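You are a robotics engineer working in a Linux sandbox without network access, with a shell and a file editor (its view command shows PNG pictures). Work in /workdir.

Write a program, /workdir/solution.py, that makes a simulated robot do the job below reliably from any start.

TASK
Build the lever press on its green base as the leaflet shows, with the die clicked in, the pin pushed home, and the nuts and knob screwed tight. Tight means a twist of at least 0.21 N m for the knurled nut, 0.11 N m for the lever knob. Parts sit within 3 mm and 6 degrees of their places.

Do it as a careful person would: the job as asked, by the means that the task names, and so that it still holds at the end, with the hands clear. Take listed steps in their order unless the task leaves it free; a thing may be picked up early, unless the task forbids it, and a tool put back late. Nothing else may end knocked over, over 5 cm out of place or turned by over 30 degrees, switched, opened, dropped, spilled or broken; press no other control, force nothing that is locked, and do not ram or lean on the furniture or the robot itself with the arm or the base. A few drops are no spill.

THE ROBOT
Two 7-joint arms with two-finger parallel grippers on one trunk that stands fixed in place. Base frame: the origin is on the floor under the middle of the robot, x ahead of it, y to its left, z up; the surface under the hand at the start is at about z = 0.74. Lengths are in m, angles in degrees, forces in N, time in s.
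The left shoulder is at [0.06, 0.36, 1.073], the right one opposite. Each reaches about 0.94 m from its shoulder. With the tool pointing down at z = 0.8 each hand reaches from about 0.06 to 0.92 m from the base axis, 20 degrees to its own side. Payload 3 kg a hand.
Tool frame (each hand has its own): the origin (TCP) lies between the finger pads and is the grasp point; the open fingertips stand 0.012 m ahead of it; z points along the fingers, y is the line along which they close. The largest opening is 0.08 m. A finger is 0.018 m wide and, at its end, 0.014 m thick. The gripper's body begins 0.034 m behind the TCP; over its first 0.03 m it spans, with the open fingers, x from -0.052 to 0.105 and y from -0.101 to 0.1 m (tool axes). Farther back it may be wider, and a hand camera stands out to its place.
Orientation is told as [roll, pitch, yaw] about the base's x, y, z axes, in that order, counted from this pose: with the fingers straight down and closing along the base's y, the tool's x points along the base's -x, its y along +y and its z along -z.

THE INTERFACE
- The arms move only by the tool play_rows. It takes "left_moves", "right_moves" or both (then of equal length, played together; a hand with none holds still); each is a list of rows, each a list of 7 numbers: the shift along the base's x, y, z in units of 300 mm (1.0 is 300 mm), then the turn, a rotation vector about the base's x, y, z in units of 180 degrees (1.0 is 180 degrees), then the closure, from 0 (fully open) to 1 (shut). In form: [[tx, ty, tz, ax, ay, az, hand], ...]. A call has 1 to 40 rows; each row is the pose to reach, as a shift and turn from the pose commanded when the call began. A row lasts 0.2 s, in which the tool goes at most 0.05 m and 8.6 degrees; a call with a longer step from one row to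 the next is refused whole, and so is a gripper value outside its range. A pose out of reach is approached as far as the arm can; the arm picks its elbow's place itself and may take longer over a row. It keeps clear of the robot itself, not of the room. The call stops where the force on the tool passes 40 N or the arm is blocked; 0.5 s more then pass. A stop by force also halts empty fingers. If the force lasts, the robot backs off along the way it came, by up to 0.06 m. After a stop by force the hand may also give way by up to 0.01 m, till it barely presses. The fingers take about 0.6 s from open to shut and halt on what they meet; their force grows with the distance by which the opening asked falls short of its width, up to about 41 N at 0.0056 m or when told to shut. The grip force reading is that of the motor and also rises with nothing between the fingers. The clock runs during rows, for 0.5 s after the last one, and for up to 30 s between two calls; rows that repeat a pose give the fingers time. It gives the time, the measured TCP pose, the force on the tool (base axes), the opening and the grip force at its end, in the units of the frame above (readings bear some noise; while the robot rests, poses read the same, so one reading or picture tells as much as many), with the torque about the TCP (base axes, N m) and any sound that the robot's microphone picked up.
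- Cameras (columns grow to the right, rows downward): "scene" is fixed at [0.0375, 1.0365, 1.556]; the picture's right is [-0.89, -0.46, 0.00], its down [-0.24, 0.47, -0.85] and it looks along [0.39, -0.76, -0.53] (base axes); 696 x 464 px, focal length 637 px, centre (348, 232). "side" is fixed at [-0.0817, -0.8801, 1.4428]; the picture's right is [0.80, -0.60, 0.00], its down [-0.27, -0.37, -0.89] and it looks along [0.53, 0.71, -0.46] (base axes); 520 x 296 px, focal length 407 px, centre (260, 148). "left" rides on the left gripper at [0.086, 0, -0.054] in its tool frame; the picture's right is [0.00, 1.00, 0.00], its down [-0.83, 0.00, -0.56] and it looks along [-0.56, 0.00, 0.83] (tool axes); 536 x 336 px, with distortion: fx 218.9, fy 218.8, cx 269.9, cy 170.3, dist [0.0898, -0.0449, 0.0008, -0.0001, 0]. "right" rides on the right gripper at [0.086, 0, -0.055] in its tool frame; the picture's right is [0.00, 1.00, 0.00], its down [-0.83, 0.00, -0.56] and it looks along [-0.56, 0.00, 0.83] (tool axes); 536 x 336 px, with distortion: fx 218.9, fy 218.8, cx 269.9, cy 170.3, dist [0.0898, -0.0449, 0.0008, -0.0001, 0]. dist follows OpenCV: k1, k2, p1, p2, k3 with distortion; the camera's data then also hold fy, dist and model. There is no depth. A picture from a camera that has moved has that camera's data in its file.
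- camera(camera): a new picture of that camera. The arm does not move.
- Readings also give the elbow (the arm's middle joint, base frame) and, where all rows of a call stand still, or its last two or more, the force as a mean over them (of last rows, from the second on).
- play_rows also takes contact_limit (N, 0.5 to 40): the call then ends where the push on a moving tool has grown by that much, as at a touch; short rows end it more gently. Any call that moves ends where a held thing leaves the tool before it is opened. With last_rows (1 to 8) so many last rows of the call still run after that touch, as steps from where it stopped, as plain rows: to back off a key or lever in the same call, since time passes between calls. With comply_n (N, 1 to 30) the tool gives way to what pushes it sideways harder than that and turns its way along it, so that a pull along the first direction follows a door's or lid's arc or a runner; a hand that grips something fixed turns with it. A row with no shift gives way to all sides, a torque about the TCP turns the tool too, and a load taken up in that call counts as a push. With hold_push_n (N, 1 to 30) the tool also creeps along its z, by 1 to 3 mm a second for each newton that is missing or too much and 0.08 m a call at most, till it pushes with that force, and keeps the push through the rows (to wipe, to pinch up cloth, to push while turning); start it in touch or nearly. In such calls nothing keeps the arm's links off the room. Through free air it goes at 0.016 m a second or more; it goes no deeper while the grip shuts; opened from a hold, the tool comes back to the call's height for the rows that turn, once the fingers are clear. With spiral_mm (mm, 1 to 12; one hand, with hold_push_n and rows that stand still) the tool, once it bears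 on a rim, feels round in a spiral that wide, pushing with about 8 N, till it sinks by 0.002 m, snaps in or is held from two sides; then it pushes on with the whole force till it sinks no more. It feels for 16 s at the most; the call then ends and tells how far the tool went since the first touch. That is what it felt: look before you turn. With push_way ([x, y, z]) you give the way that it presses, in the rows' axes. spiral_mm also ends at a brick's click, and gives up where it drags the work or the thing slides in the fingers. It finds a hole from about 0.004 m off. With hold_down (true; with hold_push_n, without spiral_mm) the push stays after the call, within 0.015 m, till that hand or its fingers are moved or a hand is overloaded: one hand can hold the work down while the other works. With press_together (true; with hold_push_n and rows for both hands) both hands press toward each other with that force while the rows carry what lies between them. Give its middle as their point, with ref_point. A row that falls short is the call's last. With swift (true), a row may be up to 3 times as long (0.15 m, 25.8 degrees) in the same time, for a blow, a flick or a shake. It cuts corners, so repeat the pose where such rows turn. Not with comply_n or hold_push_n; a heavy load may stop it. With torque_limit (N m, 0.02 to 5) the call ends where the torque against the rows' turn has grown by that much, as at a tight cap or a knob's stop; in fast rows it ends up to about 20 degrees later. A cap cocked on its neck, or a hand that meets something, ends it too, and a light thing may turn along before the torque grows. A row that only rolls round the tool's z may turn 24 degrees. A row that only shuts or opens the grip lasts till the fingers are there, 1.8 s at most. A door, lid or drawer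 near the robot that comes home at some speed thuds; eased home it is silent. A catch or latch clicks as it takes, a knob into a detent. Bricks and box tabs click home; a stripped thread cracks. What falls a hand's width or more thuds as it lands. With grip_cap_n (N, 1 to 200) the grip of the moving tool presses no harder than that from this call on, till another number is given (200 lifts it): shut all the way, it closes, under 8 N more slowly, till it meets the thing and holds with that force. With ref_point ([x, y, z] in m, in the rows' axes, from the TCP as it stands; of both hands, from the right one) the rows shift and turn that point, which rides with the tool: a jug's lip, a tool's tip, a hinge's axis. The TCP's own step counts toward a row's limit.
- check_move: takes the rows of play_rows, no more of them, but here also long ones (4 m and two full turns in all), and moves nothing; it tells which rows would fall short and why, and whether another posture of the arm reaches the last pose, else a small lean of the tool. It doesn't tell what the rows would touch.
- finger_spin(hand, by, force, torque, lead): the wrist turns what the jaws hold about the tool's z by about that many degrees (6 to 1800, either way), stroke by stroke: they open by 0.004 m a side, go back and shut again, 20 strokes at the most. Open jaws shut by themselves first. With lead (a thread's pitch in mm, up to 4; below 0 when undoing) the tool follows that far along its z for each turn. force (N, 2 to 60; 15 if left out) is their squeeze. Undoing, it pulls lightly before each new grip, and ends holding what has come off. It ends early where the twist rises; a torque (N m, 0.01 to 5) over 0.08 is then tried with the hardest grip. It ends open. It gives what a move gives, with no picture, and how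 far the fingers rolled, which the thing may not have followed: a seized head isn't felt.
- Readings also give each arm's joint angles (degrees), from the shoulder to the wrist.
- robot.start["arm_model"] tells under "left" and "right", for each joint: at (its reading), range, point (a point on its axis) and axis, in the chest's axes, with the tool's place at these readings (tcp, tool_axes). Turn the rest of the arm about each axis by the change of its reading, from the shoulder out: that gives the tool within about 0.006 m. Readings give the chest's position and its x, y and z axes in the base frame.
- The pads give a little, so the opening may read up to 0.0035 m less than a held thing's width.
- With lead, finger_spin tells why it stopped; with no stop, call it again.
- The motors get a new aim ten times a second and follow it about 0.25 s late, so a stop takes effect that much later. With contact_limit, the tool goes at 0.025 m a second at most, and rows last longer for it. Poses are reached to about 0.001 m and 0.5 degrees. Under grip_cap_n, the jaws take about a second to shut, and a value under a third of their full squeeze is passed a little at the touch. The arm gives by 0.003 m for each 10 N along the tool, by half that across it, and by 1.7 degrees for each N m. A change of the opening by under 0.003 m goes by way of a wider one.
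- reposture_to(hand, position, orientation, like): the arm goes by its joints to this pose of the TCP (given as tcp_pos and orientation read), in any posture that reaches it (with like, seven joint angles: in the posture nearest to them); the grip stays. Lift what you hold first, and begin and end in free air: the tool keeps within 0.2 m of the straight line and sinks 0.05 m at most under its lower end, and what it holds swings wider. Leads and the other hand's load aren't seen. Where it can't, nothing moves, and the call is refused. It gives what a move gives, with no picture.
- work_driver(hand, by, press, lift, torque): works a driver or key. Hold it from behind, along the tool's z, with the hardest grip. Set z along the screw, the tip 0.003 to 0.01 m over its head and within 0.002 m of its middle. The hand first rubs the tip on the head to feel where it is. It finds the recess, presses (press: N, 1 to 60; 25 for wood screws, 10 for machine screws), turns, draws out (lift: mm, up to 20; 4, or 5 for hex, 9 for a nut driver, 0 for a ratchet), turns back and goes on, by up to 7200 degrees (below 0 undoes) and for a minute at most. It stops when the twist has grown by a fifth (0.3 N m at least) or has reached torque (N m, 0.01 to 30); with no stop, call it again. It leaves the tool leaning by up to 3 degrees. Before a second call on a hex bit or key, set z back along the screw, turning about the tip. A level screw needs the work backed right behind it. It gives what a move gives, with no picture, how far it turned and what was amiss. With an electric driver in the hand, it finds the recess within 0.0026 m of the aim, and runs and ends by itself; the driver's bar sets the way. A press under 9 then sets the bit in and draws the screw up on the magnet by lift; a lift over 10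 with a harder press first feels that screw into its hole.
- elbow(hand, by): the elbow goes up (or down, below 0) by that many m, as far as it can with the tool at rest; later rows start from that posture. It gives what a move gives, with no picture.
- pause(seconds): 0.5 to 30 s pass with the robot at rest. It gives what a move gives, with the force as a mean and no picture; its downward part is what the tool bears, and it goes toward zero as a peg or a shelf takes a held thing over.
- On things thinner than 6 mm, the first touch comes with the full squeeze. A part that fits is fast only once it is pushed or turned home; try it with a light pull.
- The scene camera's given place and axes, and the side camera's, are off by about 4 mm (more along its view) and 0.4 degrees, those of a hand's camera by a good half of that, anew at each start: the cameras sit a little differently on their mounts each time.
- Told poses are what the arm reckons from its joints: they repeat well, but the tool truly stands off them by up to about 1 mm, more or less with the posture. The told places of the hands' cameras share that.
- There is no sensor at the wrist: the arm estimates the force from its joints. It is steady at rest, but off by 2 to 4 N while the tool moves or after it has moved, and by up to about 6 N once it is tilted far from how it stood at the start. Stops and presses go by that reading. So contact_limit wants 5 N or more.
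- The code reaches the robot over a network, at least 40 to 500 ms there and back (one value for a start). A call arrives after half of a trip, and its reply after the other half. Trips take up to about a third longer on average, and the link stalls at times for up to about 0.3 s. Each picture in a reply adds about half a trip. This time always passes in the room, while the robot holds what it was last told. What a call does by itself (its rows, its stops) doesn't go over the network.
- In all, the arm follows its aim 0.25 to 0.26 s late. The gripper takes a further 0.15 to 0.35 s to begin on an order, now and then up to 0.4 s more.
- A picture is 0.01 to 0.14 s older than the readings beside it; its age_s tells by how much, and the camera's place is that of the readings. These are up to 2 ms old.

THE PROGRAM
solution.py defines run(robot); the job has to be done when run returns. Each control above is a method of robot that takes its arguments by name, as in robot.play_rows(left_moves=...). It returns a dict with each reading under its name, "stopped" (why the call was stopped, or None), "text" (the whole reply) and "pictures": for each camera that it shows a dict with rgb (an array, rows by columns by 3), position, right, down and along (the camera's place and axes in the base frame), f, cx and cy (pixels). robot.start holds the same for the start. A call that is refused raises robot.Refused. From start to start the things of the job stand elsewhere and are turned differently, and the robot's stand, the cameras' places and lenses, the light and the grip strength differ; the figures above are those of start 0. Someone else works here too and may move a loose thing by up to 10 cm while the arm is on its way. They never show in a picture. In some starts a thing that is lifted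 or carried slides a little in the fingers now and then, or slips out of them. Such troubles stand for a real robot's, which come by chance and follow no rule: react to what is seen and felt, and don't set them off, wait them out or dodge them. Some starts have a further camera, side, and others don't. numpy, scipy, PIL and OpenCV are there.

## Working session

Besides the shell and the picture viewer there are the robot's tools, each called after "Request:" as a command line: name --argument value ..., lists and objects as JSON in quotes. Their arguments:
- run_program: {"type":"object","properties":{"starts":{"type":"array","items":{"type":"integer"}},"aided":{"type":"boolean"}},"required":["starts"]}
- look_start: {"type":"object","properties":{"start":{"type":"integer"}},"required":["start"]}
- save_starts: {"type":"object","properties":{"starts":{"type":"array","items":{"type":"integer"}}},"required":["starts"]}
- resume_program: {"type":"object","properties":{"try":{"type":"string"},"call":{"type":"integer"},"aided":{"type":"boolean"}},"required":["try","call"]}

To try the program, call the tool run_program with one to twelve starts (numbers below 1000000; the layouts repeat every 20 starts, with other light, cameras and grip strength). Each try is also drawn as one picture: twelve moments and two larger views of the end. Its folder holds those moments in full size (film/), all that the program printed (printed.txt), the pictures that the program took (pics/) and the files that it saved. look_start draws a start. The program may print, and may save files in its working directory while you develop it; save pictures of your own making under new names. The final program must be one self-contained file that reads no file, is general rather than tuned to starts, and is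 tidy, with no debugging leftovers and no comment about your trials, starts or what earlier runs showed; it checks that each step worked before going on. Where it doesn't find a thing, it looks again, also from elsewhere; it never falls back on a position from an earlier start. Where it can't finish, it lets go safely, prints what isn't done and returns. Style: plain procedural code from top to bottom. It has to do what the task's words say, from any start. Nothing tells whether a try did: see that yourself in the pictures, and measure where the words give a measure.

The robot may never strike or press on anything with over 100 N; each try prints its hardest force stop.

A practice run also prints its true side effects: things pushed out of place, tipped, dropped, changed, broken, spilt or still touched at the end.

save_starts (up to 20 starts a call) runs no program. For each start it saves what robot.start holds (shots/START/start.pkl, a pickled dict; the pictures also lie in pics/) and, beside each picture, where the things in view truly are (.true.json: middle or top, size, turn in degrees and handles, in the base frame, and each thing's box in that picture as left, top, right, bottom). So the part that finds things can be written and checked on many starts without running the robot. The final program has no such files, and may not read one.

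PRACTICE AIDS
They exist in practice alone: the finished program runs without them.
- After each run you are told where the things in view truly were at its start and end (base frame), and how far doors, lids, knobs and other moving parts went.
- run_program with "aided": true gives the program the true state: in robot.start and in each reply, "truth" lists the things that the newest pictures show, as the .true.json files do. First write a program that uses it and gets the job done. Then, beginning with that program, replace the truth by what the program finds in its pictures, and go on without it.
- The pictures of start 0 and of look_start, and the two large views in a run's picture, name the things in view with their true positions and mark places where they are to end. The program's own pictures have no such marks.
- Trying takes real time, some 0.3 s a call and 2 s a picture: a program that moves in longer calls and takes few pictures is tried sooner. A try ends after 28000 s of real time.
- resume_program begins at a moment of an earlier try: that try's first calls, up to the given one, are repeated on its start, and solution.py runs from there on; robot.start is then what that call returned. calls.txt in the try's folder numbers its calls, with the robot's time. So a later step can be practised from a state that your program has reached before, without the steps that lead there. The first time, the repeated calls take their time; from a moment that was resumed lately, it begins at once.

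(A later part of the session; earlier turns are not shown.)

```bash
cd /workdir && cat src/a_head.py src/b_kit.py src/f_robot.py
```

```text
"""Builds the lever press. Lengths are in mm and angles in degrees; a pose is a 4 x 4 matrix."""
import collections
import contextlib
import itertools

import cv2
import numpy as np
from scipy.optimize import least_squares
from scipy.spatial import ConvexHull, KDTree
from scipy.spatial.transform import Rotation

HANDS = ("left", "right")
SIDE = {"left": 1, "right": -1}
OTHER = {"left": "right", "right": "left"}
UP = np.array([0.0, 0.0, 1.0])


# ---------------------------------------------------------------- poses

def frame(x=0.0, y=0.0, z=0.0, yaw=0.0, pitch=0.0, roll=0.0):
    pose = np.eye(4)
    pose[:3, :3] = Rotation.from_euler("xyz", [roll, pitch, yaw], degrees=True).as_matrix()
    pose[:3, 3] = x, y, z
    return pose


FINGERS_DOWN = frame(pitch=180)
inv = np.linalg.inv


def tool_at(point, yaw=0.0, pitch=0.0, roll=0.0):
    return frame(*point, yaw, pitch, roll) @ FINGERS_DOWN


def apply(pose, points):
    return np.asarray(points, float) @ pose[:3, :3].T + pose[:3, 3]


def shifted(pose, by):
    pose = pose.copy()
    pose[:3, 3] += by
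    return pose


def twisted(pose, twist, pivot=None):
    """The pose after a turn (twist[3:]) about the pivot and a shift (twist[:3])."""
    pivot = pose[:3, 3] if pivot is None else pivot
    step = np.eye(4)
    step[:3, :3] = Rotation.from_rotvec(twist[3:], degrees=True).as_matrix()
    step[:3, 3] = pivot - step[:3, :3] @ pivot + twist[:3]
    return step @ pose


def twist_between(start, goal):
    turn = Rotation.from_matrix(goal[:3, :3] @ start[:3, :3].T).as_rotvec(degrees=True)
    return np.r_[goal[:3, 3] - start[:3, 3], turn]


def size(vector):
    return float(np.linalg.norm(vector))


def yaw_of(pose):
    return float(np.degrees(np.arctan2(-pose[0, 1], pose[1, 1])))


def tilt_of(pose):
    return float(np.degrees(np.arccos(np.clip(pose[2, 2], -1, 1))))


def lean_of(tool_pose):
    return 180 - tilt_of(tool_pose)


def spun(pose, angle, pivot=None):
    return twisted(pose, np.array([0, 0, 0, 0, 0, angle]), pivot)


def wrapped(angle):
    return (angle + 180) % 360 - 180


def rise(value, low, high):
    """0 at low, 1 at high."""
    return np.clip((value - low) / (high - low), 0, 1)


def first(items):
    return items[0]


# ---------------------------------------------------------------- shapes
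# A shape is a list of convex solids and of marks on their faces. Each carries short pieces of its
# edges as rows: middle (3), extent (3), the normals of the faces on both sides (3 + 3), sharpness.

def edge_pieces(a, b, normal_a, normal_b, sharp):
    count = max(1, round(size(b - a) / 2.0))
    return [np.r_[a + (b - a) * (k + 0.5) / count, (b - a) / count, normal_a, normal_b, sharp]
            for k in range(count)]


def solid(corners, colour=None, crease=0.5):
    corners = np.asarray(corners, float)
    hull = ConvexHull(corners)
    normals = hull.equations[:, :3]
    pieces = []
    for face, neighbours in enumerate(hull.neighbors):
        for k, other in enumerate(neighbours):
            bend = normals[face] @ normals[other]
            if other > face and bend < 0.99999:
                a, b = corners[np.delete(hull.simplices[face], k)]
                pieces += edge_pieces(a, b, normals[face], normals[other], crease * (bend < 0.8))
    return {"edges": np.array(pieces), "planes": np.unique(hull.equations.round(6), axis=0),
            "corners": corners[hull.vertices], "colour": colour}


def box(xs, ys, zs, colour=None, crease=0.5):
    return solid(list(itertools.product(xs, ys, zs)), colour, crease)


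def circle(radius, z, x=0.0, y=0.0, sides=36):
    angles = np.arange(sides) * 2 * np.pi / sides
    return np.c_[x + radius * np.cos(angles), y + radius * np.sin(angles), np.full(sides, z)]


def turned(profile, colour=None, x=0.0, y=0.0, crease=0.5):
    return solid(np.vstack([circle(radius, z, x, y) for radius, z in profile]), colour, crease)


def mark(outline, normal=UP, weight=1.0):
    outline = np.asarray(outline, float)
    pieces = []
    for a, b in zip(outline, np.roll(outline, -1, axis=0)):
        pieces += edge_pieces(a, b, normal, normal, weight)
    return {"edges": np.array(pieces)}


def corners_of(shape):
    return np.vstack([piece["corners"] for piece in shape if "corners" in piece])


def middle_of(shape, pose):
    corners = corners_of(shape)
    return apply(pose, (corners.min(0) + corners.max(0)) / 2)


def points_of(shape, pose, spacing=3):
    points = apply(pose, np.vstack([piece["edges"][:, :3] for piece in shape if "corners" in piece]))
    return points[np.unique((points / spacing).round(), axis=0, return_index=True)[1]]


# ---------------------------------------------------------------- the hand and the kit

NOMINAL_MOUNT = frame(86, 0, -55, pitch=-34.23) @ frame(yaw=90)
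FINGER = [box((-8.8, 8.8), (0, 15.3), (-6, 9.3)),
          solid([(x, y, z) for x in (-9.5, 9.5) for y, z in ((9.5, -6), (16.5, -6), (19, -23), (27, -23))]),
          box((-10.5, 10.5), (12, 27), (-45, -23))]
FINGER_LINES = [((8.8, 9.65, -5), (8.8, 9.65, 8.3)), ((8.8, 2, 9.4), (8.8, 9, 9.4)),
                ((-7, 8.3, -6), (7, 8.3, -6)), ((8.8, 14.65, -5), (8.8, 14.65, 7.5))]


def ring(outer, inner, foot, top, colour):
    profile = [(outer - 0.4, foot), (outer, foot + 0.4), (outer, top - 0.4), (outer - 0.4, top)]
    return [turned(profile, colour, crease=0), mark(circle(outer - 0.2, top), weight=0.3),
            mark(circle(inner, top)), mark(circle(inner, foot), -UP)]


def cross_hole(x, y, z, radius):
    return mark(circle(radius, y, x, z, 18)[:, [0, 2, 1]], [0, np.sign(y), 0])


POSTS = (48.0, -48.0)
PLATE = [box((-47.85, 47.85), (-79.8, 79.8), (0.8, 14), "green", 0),
         mark([(-42.6, -35.2, 14.7), (-29.3, -35.2, 14.7), (-29.3, 35.2, 14.7), (-42.6, 35.2, 14.7)], weight=2),
         mark(circle(12.6, 14), weight=0.3)]
PLATE += [mark(circle(4.3, 15.4, x, y, 14), weight=0.5) for x in (38, -38) for y in (70, -70)]
LABEL = [box((-42.6, -29.3), (-35.2, 35.2), (14, 14.7))]
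PILLARS = [turned(profile, y=y, crease=0) for y in POSTS
           for profile in ([(6, 14), (6, 82), (5, 83)], [(4, 83), (4, 106.5), (2.8, 108)])]
SHAPES = {
    "base": PLATE + PILLARS,
    "die": ring(12, 9.05, 0.3, 20, "steel")[:3],
    "seat": ring(12.7, 7, -0.5, 8, "brass"),
    "spring": [turned([(9, 1.5), (9, 32.6)], "steel", crease=1), mark(circle(7.2, 32.6))],
    "buffer": ring(11, 6.55, 1.2, 12, "black"),
    "washer": ring(10.85, 4.6, -0.3, 5, "steel"),
    "nut": [turned([(13.45, 5), (13.45, 16)], "brass"), turned([(8, 0), (8, 5)]),
            mark(circle(4.9, 16)), mark(circle(4.9, 0), -UP)],
    "punch": [turned([(7, 24), (7, 66.4)], "steel", crease=0), turned([(7, 66.4), (5.55, 68)], "steel", crease=1),
              turned([(4, 0), (5, 1), (5, 24)], "steel")],
    "knob": [turned([(11.5, 8), (14.5, 14), (15, 22), (14.2, 28), (8.7, 34.5), (3, 36)], "red", crease=0),
             turned([(8.3, 0), (8.3, 8)], crease=0)],
    "bar": [box((-16, 16), (-66, 66), (0.6, 14), "blue"), mark(circle(5.45, 14))]
    + [mark(circle(6.6, 14, y=y)) for y in POSTS],
    "bridge": [box((-15.9, 15.9), (-66, 66), (0.5, 14), "green", 0.3), box((15, 23), (-14, 14), (0.5, 14), crease=0),
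               box((22.1, 45.9), (-13.9, 13.9), (0.5, 31.6), crease=0), mark(circle(7.5, 14))]
    + [mark(circle(4.5, 14, y=y), weight=2) for y in POSTS]
    + [solid([(x, side * y, z) for x, y, z in itertools.product((22.1, 45.9), (6.5, 13.9), (30, 46.5))]
             + [(x, side * y, 49.5) for x in (24, 45) for y in (8.5, 13.9)], crease=0) for side in (1, -1)]
    + [cross_hole(34, y, 38.6, 3.6) for y in (13.9, -13.9)],
    "lever": [box((-81.1, 58), (-6.1, 6.1), (0.5, 14), "steel"), box((26.3, 32.4), (-9.9, 9.9), (0.5, 14), crease=0),
              box((57.8, 80.9), (-13.9, 13.9), (0.5, 20), "steel"), turned([(2.9, 14), (2.9, 19), (2.1, 20)], x=-72)]
    + [cross_hole(45, y, 7, 3.6) for y in (6.1, -6.1)],
    "pin": [solid(np.vstack([circle(8, y, 0, 7, 6)[:, [0, 2, 1]] for y in (-9.8, 9.8)]), "brass"),
            solid(np.vstack([circle(r, y, 0, 7, 24)[:, [0, 2, 1]] for r, y in ((2.3, 9.8), (2.3, 39), (1.6, 42.4))]),
                  "steel", 0)],
}
# Upright, the punch has its tip out of sight and its shaft mirrors the wood.
UPRIGHT_PUNCH = [dict(SHAPES["punch"][0], colour=None), SHAPES["punch"][1]]
STANDS = {"washer": [turned([(20, -18), (20, -11)]), turned([(6, -11), (6, 7)])],
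          "punch": [turned([(27, -6), (27, 22)])]}
ROUND = ("die", "seat", "spring", "buffer", "washer", "nut", "punch", "knob")
REVERSIBLE = ("seat", "spring", "buffer", "washer", "bar")
# How high over the bench the parts on stands are.
ON_STAND = {"washer": 18.0, "punch": 6.0}
# How a part can lie: pitch, roll and its rank, which is the number of new grips it takes to stand it up.
RESTS = dict.fromkeys(ROUND, [(0, 0, 0), (90, 0, 1)]) | {
    "die": [(0, 0, 0), (90, 0, 1), (180, 0, 2)],
    "nut": [(0, 0, 0), (90, 0, 1), (180, 0, 2)],
    "bar": [(0, 0, 0), (0, 90, 1), (90, 0, 2)],
    "bridge": [(0, 0, 0), (-90, 0, 1), (-138.3, 0, 1), (90, 0, 1), (60, 90, 2), (60, -90, 2)],
    "lever": [(0, 0, 0), (90, 0, 1), (-3.2, 90, 2), (-3.2, -90, 2), (0, 180, 2)],
    "pin": [(0, 0, 0), (0, 90, 1)],
}
# Where the tool holds a part, and the width between the pads. The first grip is the one for fitting it.
GRIPS = {kind: [(tool_at((0, 0, height)), width)] for kind, height, width in (
    ("die", 21, 24), ("seat", 13, 25.4), ("spring", 26, 18), ("buffer", 13.5, 22), ("washer", 7, 21.7),
    ("nut", 17, 27.4), ("punch", 54, 14), ("knob", 23, 30))} | {
    "bar": [(tool_at((0, y, 15), 90), 32) for y in (0, 22, -22)] + [(tool_at((0, 22, 7), roll=90), 14)],
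    "bridge": [(tool_at((34, 0, 40)), 28), (tool_at((0, 27, 19), 90), 32), (tool_at((0, -27, 19), 90), 32),
               (tool_at((-3, 0, 7), roll=90), 14)],
    "lever": [(tool_at((x, 0, 13.5)), 12) for x in (12, -10, 45)] + [(tool_at((-10, 0, 7), roll=90), 14)],
    "pin": [(tool_at((0, -2, 13), 90), 16)],
}
# The leaflet's steps: the part, its place on the base, how far short of that it enters and is let go,
# and the thing that guides it. The pin goes in rolled about its axis, so that the fingers pass the nut.
Step = collections.namedtuple("Step", "kind place entry release guide", defaults=["base"])
STEPS = ([Step("die", frame(0, 0, 8), 6, 0)]
         + [Step("seat", frame(0, y, 14), 94, 52) for y in POSTS]
         + [Step("spring", frame(0, y, 22), 86, 31) for y in POSTS]
         + [Step("bar", frame(0, 0, 56), 52, 2)]
         + [Step("buffer", frame(0, y, 70), 38, 1.5) for y in POSTS]
         + [Step("punch", frame(0, 0, 46), 24, 1, "bar"), Step("bridge", frame(0, 0, 83), 31, 0.5)]
         + [Step("washer", frame(0, y, 97), 11, 7) for y in POSTS]
         + [Step("nut", frame(0, y, 102), 7, 7) for y in POSTS]
         + [Step("lever", frame(-11, 0, 114.3), 18.7, 0.7, "bridge"),
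            Step("pin", frame(34, -24, 121.3, pitch=12) @ frame(z=-7), 33, 0, "bridge"),
            Step("knob", frame(-83, 0, 127), 7, 6, "bridge")])
FASTENED = ("die", "nut", "pin", "knob")
# A thread's pitch, the twist that counts as tight (N m), the length of a stroke that measures it,
# and the hardest grip (N), with which the fingers slip before the thread can strip.
THREADS = {"nut": (1.25, 0.21, 120, 36), "knob": (1.0, 0.16, 60, 22)}


# ---------------------------------------------------------------- the robot

SHOULDER = {"left": np.array([60.0, 360.0, 1073.0]), "right": np.array([60.0, -360.0, 1073.0])}
# The hand above its fingers, as boxes in the tool frame: x from, x to, half width, lower end.
HAND_BOXES = [(-21, 21, 102, -34), (-26, 26, 103, -50), (-32, 32, 104, -76), (66, 106, 16, -35),
              (20, 70, 9, -55), (-53, -20, 16, -45), (-50, 50, 50, -100)]
HAND_POINTS = np.array([(x, y, end) for low, high, half, end in HAND_BOXES for x in np.linspace(low, high, 3)
                        for y in np.linspace(-half, half, half // 12 + 2)])
WRIST_RADIUS = 65.0
FINGERTIP = 12.3
WIDE = 80.0
ROW_UNITS = np.repeat([300.0, 180.0], 3)
state = {}


class Mishap(Exception):
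    """Something did not go as it should."""


def call(control, **arguments):
    try:
        reply = getattr(state["robot"], control)(**arguments)
    except state["robot"].Refused as refusal:
        raise Mishap(f"the robot refused: {refusal}") from None
    state["readings"].update(reply)
    state["heard"] += " ".join(line for line in reply["text"].splitlines() if "heard" in line)
    return reply


def tool(hand):
    roll, pitch, yaw = state["readings"][hand + "_orientation"]
    return tool_at(np.array(state["readings"][hand + "_tcp_pos"]) * 1000, yaw, pitch, roll)


def opening(hand):
    return state["readings"][hand + "_grip_width"] * 1000


def wrist_turn(hand, pose):
    """How far the last joint stands from the middle of its range at this pose."""
    x, y, _ = pose[:3, 3] - SHOULDER[hand]
    return wrapped(yaw_of(pose) - np.degrees(np.arctan2(y, x)) + 45 * SIDE[hand])


def stretch(hand, pose):
    """The distance from the shoulder to the wrist at this pose."""
    shoulder = (SHOULDER[hand] - pose[:3, 3]) @ pose[:3, :3]
    return float(np.hypot(size(shoulder[:2]) - 88, shoulder[2] + 207))


def wrist_bend(hand, pose):
    """By how much the hand points further down than the forearm. Near 0 the wrist is apt to flip over."""
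    wrist, length = apply(pose, (0, 0, -207)) - SHOULDER[hand], stretch(hand, pose)
    forearm = np.arctan2(wrist[2], size(wrist[:2]) - 88) - np.arccos(min((length + 47520 / length) / 786, 1))
    return np.degrees(forearm - np.arctan2(pose[:2, 2] @ wrist[:2] / size(wrist[:2]), -pose[2, 2])) + 78


def lowest_wrist(pose):
    """Where the wrist is at this pose if it hangs as low as it can."""
    return apply(pose, np.r_[-88 * pose[2, :2] / max(size(pose[2, :2]), 0.1), -207])


def hand_points(pose, width):
    tips = list(itertools.product((-9, 9), (-width / 2 - 14, width / 2 + 14), [FINGERTIP]))
    return apply(pose, tips), np.vstack([apply(pose, HAND_POINTS), lowest_wrist(pose) - UP * WRIST_RADIUS])


def above(pose, floor, width=WIDE):
    """The pose, raised as far as the hand needs to stay over the floor."""
    tips, body = hand_points(pose, width)
    return shifted(pose, UP * max(0.0, floor + 1.2 - tips[:, 2].min(), floor + 5 - body[:, 2].min()))


def raised(pose):
    return above(pose, state["bench"] + 192)


def way(hand, stations, step=45.0, turn=8.0, least=1):
    """Poses on straight lines through the stations, with the wrist turning inside its range."""
    poses = []
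    for start, goal in zip(stations, stations[1:]):
        heading = [yaw_of(pose) - wrist_turn(hand, pose) for pose in (start, goal)]
        spin = wrapped(heading[1] - heading[0]) + wrist_turn(hand, goal) - wrist_turn(hand, start)
        rest = twist_between(start, spun(goal, -spin))
        count = max(least, int(max(size(rest[:3]) / step, (abs(spin) + size(rest[3:])) / turn)) + 1)
        poses += [spun(twisted(start, rest * k / count), spin * k / count) for k in range(1, count + 1)]
    return poses


def rows_of(hand, poses):
    closure = float(np.clip(1 - state["jaws"][hand] / WIDE, 0, 1))
    return [[*map(float, twist_between(state["aim"][hand], pose) / ROW_UNITS), closure] for pose in poses]


def play(hand, poses, **options):
    reply = call("play_rows", **{hand + "_moves": rows_of(hand, poses)}, **options)
    gave_way = reply["stopped"] or "hold_push_n" in options or "out of reach" in reply["text"]
    state["aim"][hand] = tool(hand) if gave_way else poses[-1]
    if state["load"] and state["load"]["hand"] == hand and opening(hand) < state["load"]["grip"]["width"] - 6:
        raise Mishap(f"the {state['load']['thing']['kind']} slipped out of the fingers")
    return reply


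def move(hand, *goals, step=45.0, **options):
    """Moves through the goals. Tells whether it was stopped on the way."""
    poses = way(hand, [state["aim"][hand], *goals], step)
    for k in range(0, len(poses), 20):
        if play(hand, poses[k:k + 20] + poses[-1:] * (k + 20 >= len(poses)), **options)["stopped"]:
            return True
    return False


def move_freely(hand, *goals, **options):
    """A move through free air, after which the readings tell what pose is commanded."""
    for _ in range(3):
        if move(hand, *goals, **options):
            raise Mishap(f"the {hand} hand was stopped")
        miss = twist_between(goals[-1], tool(hand))
        if size(miss[:3]) < 1.5 and size(miss[3:]) < 0.8:
            state["aim"][hand] = twisted(goals[-1], 0.35 * miss)
            return
        state["aim"][hand], goals, options = tool(hand), goals[-1:], {"contact_limit": 12}
        if size(miss) > 20:
            break
    raise Mishap(f"the {hand} hand fell short of its goal")


def park(hand):
    """Takes the hand aside, and gives an arm that has wound itself up its plain posture again."""
    rest = tool_at((520, 560 * SIDE[hand], state["bench"] + 330), -20 * SIDE[hand])
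    for height in (192, 330):
        if size(twist_between(rest, tool(hand))) > 10:
            with contextlib.suppress(Mishap):
                move(hand, above(state["aim"][hand], state["bench"] + height), rest)
            state["aim"][hand] = tool(hand)
    if wound_up(hand) and tool(hand)[2, 3] > state["bench"] + 220:
        with contextlib.suppress(Mishap):
            call("reposture_to", hand=hand, position=list(rest[:3, 3] / 1000), orientation=[0, 0, yaw_of(rest)],
                 like=[-23, -5, 0, 128, 0, 57, -43])
        state["aim"][hand] = tool(hand)
    if size(twist_between(rest, tool(hand))[:3]) > 80:
        raise Mishap(f"the {hand} hand cannot get out of the way")


def wound_up(hand):
    return np.abs(state["readings"][hand + "_joint angles"][2:5:2]).max() > 60


def make_ready(hand):
    park(OTHER[hand])
    if wound_up(hand):
        park(hand)


def travel(hand, goal):
    park(OTHER[hand])
    move_freely(hand, raised(state["aim"][hand]), raised(goal), goal)


def reachable(hand, *stations):
    poses = way(hand, [state["aim"][hand], raised(state["aim"][hand]), raised(stations[0]), *stations], 1000, 60)
    try:
        return "short" not in state["robot"].check_move(**{hand + "_moves": rows_of(hand, poses)})["text"]
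    except state["robot"].Refused:
        return False


def jaws(hand, width, squeeze=200):
    state["jaws"][hand] = width
    play(hand, [state["aim"][hand]] * 2, grip_cap_n=squeeze)


def look(hand):
    picture = call("camera", camera=hand)["pictures"][hand]
    return make_view(picture, tool(hand)[:3, 3], opening(hand), state["mount"][hand])
```

```bash
cd /workdir && cat src/g_plan.py
```

```text
# ---------------------------------------------------------------- choosing hands, grips and ways

# The grips to choose from, the plainest first: pitches about the closing line, rolls across it, extra opening.
STRAIGHT = [0], [0], [13]
GRIP_CHOICES = [STRAIGHT, (range(-180, 180, 6), [0], [13]), (range(-180, 180, 6), [0, 6, -6], [13, 5])]


def missing(kind):
    return sum(step.kind == kind for step in STEPS) - sum(thing["kind"] == kind for thing in state["things"])


def loose(kind):
    return [thing for thing in state["things"] if thing["kind"] == kind and not thing["fitted"]]


def scenery(but=None):
    """The shapes and poses of all known things."""
    return [(SHAPES[thing["kind"]], thing["pose"]) for thing in state["things"] if thing is not but] + state["stands"]


def neighbours(pose, but=None):
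    return [(shape, place) for shape, place in scenery(but) if size((place - pose)[:2, 3]) < 190]


def on_stand(kind, pose):
    return kind in ON_STAND and tilt_of(pose) < 5 and abs(pose[2, 3] - state["bench"] - ON_STAND[kind]) < 2


def obstacles(but=None):
    points = [points_of(*item) for item in scenery(but)]
    points.append(apply(state["base"], list(itertools.product(range(-45, 46, 6), range(-78, 79, 6), [14]))))
    if state["leaflet"] is not None:
        sheet = list(itertools.product([-3], range(-220, 221, 8), range(0, 310, 6)))
        points.append(apply(state["leaflet"] @ frame(pitch=28), sheet))
    return np.vstack(points)


def gaps(pose, width, points):
    """The room round each part of the hand, on its way in along its own axis."""
    near = points[np.abs(points[:, :2] - apply(pose, (0, 0, -80))[:2]).max(1) < 190]
    x, y, z = ((near - pose[:3, 3]) @ pose[:3, :3]).T
    y = np.abs(y)
    boxes = [(low, high, -half, half, end) for low, high, half, end in HAND_BOXES]
    boxes += [(-10, 10, width / 2, width / 2 + thick, end) for thick, end in ((15, FINGERTIP), (21, -7), (28, -15))]
    room = [np.maximum.reduce([x0 - x, x - x1, y0 - y, y - y1, z - end]) for x0, x1, y0, y1, end in boxes]
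    room.append(np.linalg.norm(near - lowest_wrist(pose), axis=1) - WRIST_RADIUS)
    return np.min(room, axis=1, initial=99)


def awkwardness(hand, pose, width, points):
    length, turn, lean = stretch(hand, pose), abs(wrist_turn(hand, pose)), lean_of(pose)
    if length > 704 or turn > 158:
        return np.inf
    room = gaps(pose, width, points)
    if room.min() < -0.5:
        return np.inf
    behind = apply(inv(state["base"]) @ pose, HAND_POINTS)[:, 0].max()
    return ((turn / 110) ** 2 + (yaw_of(pose) / 150) ** 2 + 2 * rise(length, 660, 704) + 4 * rise(length, 260, 160)
            + (3 * rise(room, 16, 0) ** 2 + 4 * rise(room, 3, 0)).sum() + 4 * rise(behind, 210, 280)
            + min(lean, 18) / 8 + lean / 30 + 6 * rise(wrist_bend(hand, pose), 12, -12))


def likenesses(kind, pose):
    """The poses in which the part looks the same."""
    if stands_round(kind, pose):
        return [pose @ frame(yaw=yaw) for yaw in range(2, 360, 6)]
    poses = [pose, pose @ frame(yaw=180)] if kind == "bar" else [pose]
    if kind in REVERSIBLE and tilt_of(pose) > 45:
        poses += [like @ frame(z=2 * middle_of(SHAPES[kind], np.eye(4))[2], pitch=180) for like in poses]
    return poses


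def rank_of(kind, pose):
    return min((rank for pitch, roll, rank in RESTS[kind] for like in likenesses(kind, pose)[:4]
                if like[2, :3] @ frame(pitch=pitch, roll=roll)[2, :3] > 0.99), default=3)


def from_above(pose):
    """Whether the tool leans little enough for the forearm to stay well over the bench."""
    return lean_of(pose) < (69 if pose[2, 3] > state["bench"] + 85 else 51)


def grips_of(kind, pose, choices, count=1):
    """The grips that come from above and keep the hand clear of the part itself."""
    own, grips, likes = points_of(SHAPES[kind], np.eye(4)), [], likenesses(kind, pose)[:4]
    flips = [0] if stands_round(kind, pose) else [0, 180]
    for (k, (plain, width)), flip, pitch, roll, extra in itertools.product(enumerate(GRIPS[kind][:count]), flips, *choices):
        square = plain @ frame(yaw=flip, pitch=pitch)
        if any(from_above(like @ square) for like in likes) and gaps(square, width + 5, own).min() > 1:
            grips.append({"square": square, "pose": square @ frame(roll=roll), "width": width, "open": width + extra,
                          "cost": 2 * bool(k) + 4 * bool(roll) + (13 - extra) / 2})
    return grips


def fall_from(pose, grip):
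    """How far over this pose the part has to be let go, for the hand to stay clear of the bench."""
    put = pose @ grip["square"]
    return above(put, state["bench"], grip["width"] + 6)[2, 3] - put[2, 3]


def rocking_into(kind, target, grip):
    """The pose nearest the bench in which the part can be let go so that it settles as in the target."""
    corners, axis = corners_of(SHAPES[kind]), (target @ grip["square"])[:3, 1]
    outer = apply(target, corners) - middle_of(SHAPES[kind], target)
    feet = outer[outer[:, 2] < outer[:, 2].min() + 0.6] @ np.cross(axis, UP)
    safe = 0.55 * np.degrees(np.arctan2(max(0, min(feet.max(), -feet.min())), -outer[:, 2].min()))
    poses = [twisted(target, np.r_[0, 0, 0, axis * lean]) for lean in (0, 12, -12, 18, -18) if abs(lean) <= safe]
    poses = [shifted(pose, UP * (apply(target, corners)[:, 2].min() - apply(pose, corners)[:, 2].min())) for pose in poses]
    return min(poses, key=lambda pose: round(fall_from(pose, grip) / 3))


def shunning(pose):
    return sum(6 * rise(size(twist_between(pose, tried)), 30, 10) for tried in state["shunned"])


def floor_under(thing):
    foot = apply(thing["pose"], corners_of(SHAPES[thing["kind"]]))[:, 2].min()
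    return foot if foot > state["bench"] + 4 and not on_stand(thing["kind"], thing["pose"]) else state["bench"]


def transfers(thing, targets, grips, points):
    """The ways to bring a part to one of the targets, the easiest first.
    A target is a pose and the cost of what is left to do from there, which is 0 on the press."""
    kind, ways = thing["kind"], []
    floor = floor_under(thing)
    for hand, grip in itertools.product(HANDS, grips):
        picks, puts = [], []
        upward = [(target, cost) for target, cost in targets if from_above(target @ grip["square"])]
        for like in likenesses(kind, thing["pose"]) if upward else []:
            pick = above(like @ grip["pose"], floor, grip["open"])
            if hand_points(pick, 0)[0][:, 2].min() < max(floor + 6, (like @ grip["pose"])[2, 3] - 8):
                picks.append((awkwardness(hand, pick, grip["open"], points) + shunning(pick) + grip["cost"], like, pick))
        picks.sort(key=first)
        if not picks or picks[0][0] >= min((item["cost"] + 5 for item in ways), default=np.inf):
            continue
        for target, cost in upward:
            if cost and fall_from(target, grip) > 3:
                target = rocking_into(kind, target, grip)
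            if (fall := fall_from(target, grip)) < (40 if cost else 1):
                put = shifted(target @ grip["square"], UP * fall)
                puts.append((awkwardness(hand, put, grip["width"] + 6, points) + shunning(put) + fall / 5 + cost, target, put))
        for (pick_cost, like, pick), (put_cost, target, put) in itertools.product(picks[:19:6], sorted(puts, key=first)[:5:4]):
            ways.append({"cost": pick_cost + put_cost, "thing": thing, "hand": hand, "grip": grip, "like": like,
                         "floor": floor, "pick": pick, "target": target, "put": put})
    return sorted((item for item in ways if item["cost"] < np.inf), key=lambda item: item["cost"])


def backed_off(pose, distance):
    return pose @ frame(z=-distance)


def first_in_reach(ways, limit):
    """Takes the ways that cost less than the limit off the list, till one is within the arm's reach."""
    ways.sort(key=lambda item: item["cost"])
    for _ in range(25):
        if not ways or ways[0]["cost"] > limit:
            break
        item = ways.pop(0)
        hand, pick, put = item["hand"], item["pick"], item["put"]
        make_ready(hand)
        if reachable(hand, backed_off(pick, 100), pick, shifted(pick, UP * 60), shifted(put, UP * 60), put, raised(put)):
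            return item
    return None


def inset(places):
    """How far the places are inside the part of the bench that the kit covered at the start."""
    sides = ConvexHull(state["worktop"]).equations
    return -(places @ sides[:, :2].T + sides[:, 2]).max(1)


def bench_poses(kind, rest, points, near, count):
    """Poses on free places of the bench for a part that lies as in `rest`, the nearest first."""
    tree, body = KDTree(points[:, :2]), points_of(SHAPES[kind], rest)
    radius = np.linalg.norm(body[:, :2], axis=1).max()
    low, high = state["worktop"].min(0), state["worktop"].max(0)
    grid = np.array(list(itertools.product(*(np.arange(a, b, 12.0) for a, b in zip(low, high)))))
    room = np.where(inset(grid) > max(radius / 2, 25), tree.query(grid)[0] - radius, -99)
    cost = np.linalg.norm(grid - near[:2], axis=1) + 250 * rise(room, 45, 10) + 1e6 * (room < -radius / 2)
    poses = []
    for _ in range(count):
        if cost.min() < 1e6:
            spot = grid[cost.argmin()]
            cost[np.linalg.norm(grid - spot, axis=1) < 50] = 1e6
            poses += [frame(*spot, state["bench"], yaw) for yaw in range(0, 1 if stands_round(kind, rest) else 360, 30)]
    return [pose @ rest for pose in poses if tree.query(apply(pose, body)[:, :2])[0].min() > 12]


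def lanes(thing, body, points):
    """Where a part can be pinched in front or pushed from behind, each with the shifts that it is free to make."""
    middle, walls = middle_of(SHAPES[thing["kind"]], thing["pose"]), KDTree(points[points[:, 2] > floor_under(thing) + 3])
    least = min(2.5, walls.query(body)[0].min() - 0.7)
    for heading in range(0, 360, 15):
        ahead, aside = frame(yaw=heading)[:3, :2].T
        along, across, shifts = (body - middle) @ ahead, (body - middle) @ aside, np.outer(range(4, 120, 4), ahead)
        free = [walls.query(body + shift)[0].min() > max(least, min(size(shift) / 6, 2.5)) for shift in shifts]
        free &= inset((middle + shifts)[:, :2]) > min(30, inset(middle[None, :2])[0])
        shifts = shifts[np.cumprod(free) > 0][1::3]
        if len(shifts) > 1:
            yield body[along > along.max() - 20].mean(0), True, shifts, 0
            for offset in {0, 6, -6, round(0.8 * across.min()), round(0.8 * across.max())}:
                behind = along[np.abs(across - offset) < 14].min() - 20
                yield middle + ahead * behind + aside * offset, False, shifts, 3 + abs(offset) / 8


def footholds(body, spot, pinch, floor):
    """The poses and openings with which the fingertips stand on the floor at the spot, shut or on both sides of a part."""
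    for yaw, lean in itertools.product(range(0, 360, 15 if pinch else 30), (0, 20, -20, 35, 48)):
        pose = above(tool_at((*spot[:2], 0), yaw, lean) @ frame(z=-2 if pinch else -FINGERTIP), floor + 1, 0)
        x, y, _ = apply(inv(pose), body).T
        if not pinch:
            yield pose, 1
        elif np.abs(x).min() < 4 and np.ptp(between := y[np.abs(x) < 12]) < WIDE - 10:
            yield pose @ frame(y=(between.min() + between.max()) / 2), np.ptp(between) + 10


def shoves(thing):
    """The ways to slide a part towards open bench with the fingertips."""
    shape, points, ways = SHAPES[thing["kind"]], obstacles(thing), []
    body, middle = points_of(shape, thing["pose"]), middle_of(shape, thing["pose"])
    with_part, tall = np.vstack([points, body]), KDTree(points[points[:, 2] > state["bench"] + 40, :2])

    def openness(places):
        return np.minimum(tall.query(places[:, :2])[0], 110) - 20 * rise(apply(inv(state["base"]), places)[:, 0], 0, 120)

    for spot, pinch, shifts, doubt in lanes(thing, body, points):
        gains = openness(middle + shifts) - openness(middle[None]) + np.arange(len(shifts))
        for start, width in footholds(body, spot, pinch, floor_under(thing)) if gains.max() > 3 else ():
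            bound = min((item["cost"] + 6 for item in ways), default=np.inf) + gains.max() / 2
            for hand in HANDS:
                if (cost := awkwardness(hand, start, width, with_part) + shunning(start) + doubt) < bound:
                    clear = np.cumprod([awkwardness(hand, shifted(start, shift), width, points) < 40 for shift in shifts])
                    if (gain := (gains * clear).max()) > 3:
                        ways.append({"cost": cost - gain / 2, "hand": hand, "open": width, "pick": start,
                                     "put": shifted(start, shifts[(gains * clear).argmax()])})
    return ways


def low_way(load, start, goal):
    """Stations up to over the goal that keep the held part low and over bare bench, and never sink."""
    hand, points = load["hand"], obstacles(load["thing"])
    origin = state["base"][:2, 3] - 1000

    def cells(places):
        return tuple(np.clip((places[:, :2] - origin) / 4, 0, 499).astype(int).T)

    floor = state["bench"] + 50 * any(missing(kind) for kind in GRIPS)
    relief = np.full((500, 500), floor, np.float32)
    np.maximum.at(relief, cells(points), points[:, 2])
    relief = cv2.dilate(relief, cv2.getStructuringElement(cv2.MORPH_ELLIPSE, (9, 9)))
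    part = points_of(SHAPES[load["thing"]["kind"]], load["held"], 6)
    arcs = []
    for bulge in shift_grid(200, 40):
        count = int((size((goal - start)[:2, 3]) + 2 * size(bulge)) / 24) + 1
        poses = [start] + way(hand, [start, goal], 1000, least=count)
        poses = [shifted(pose, bulge * np.sin(np.pi * k / (len(poses) - 1))) for k, pose in enumerate(poses)]
        heights, cost = [start[2, 3]], 50 * (inset(np.array(poses)[:, :2, 3]) < 5).sum()
        for pose in poses[1:]:
            held = apply(pose, part)
            body = np.vstack([held, *hand_points(pose, load["grip"]["width"])])
            lift = max((relief[cells(body)] + 12 - body[:, 2]).max(), heights[-1] - pose[2, 3])
            pose = shifted(pose, UP * lift)
            heights.append(pose[2, 3])
            cost += (1 + (held[:, 2].min() + lift - floor) / 20 + 5 * (relief[cells(held)].max() > floor + 1)
                     + 30 * (stretch(hand, pose) > 698) + 10 * rise(stretch(hand, pose), 330, 200)
                     + 10 * rise(wrist_bend(hand, pose), 12, -5))
        heights[-1] = max(heights[-1], goal[2, 3])
        arcs.append((cost, poses, heights))
    _, poses, heights = min(arcs, key=first)
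    stations = []
    for k, level in enumerate(heights[1:]):
        ends = [shifted(pose, UP * (level - pose[2, 3])) for pose in poses[k:k + 2]]
        stations += ends[1:] if stations and level - stations[-1][2, 3] < 4 else ends
    return stations
```

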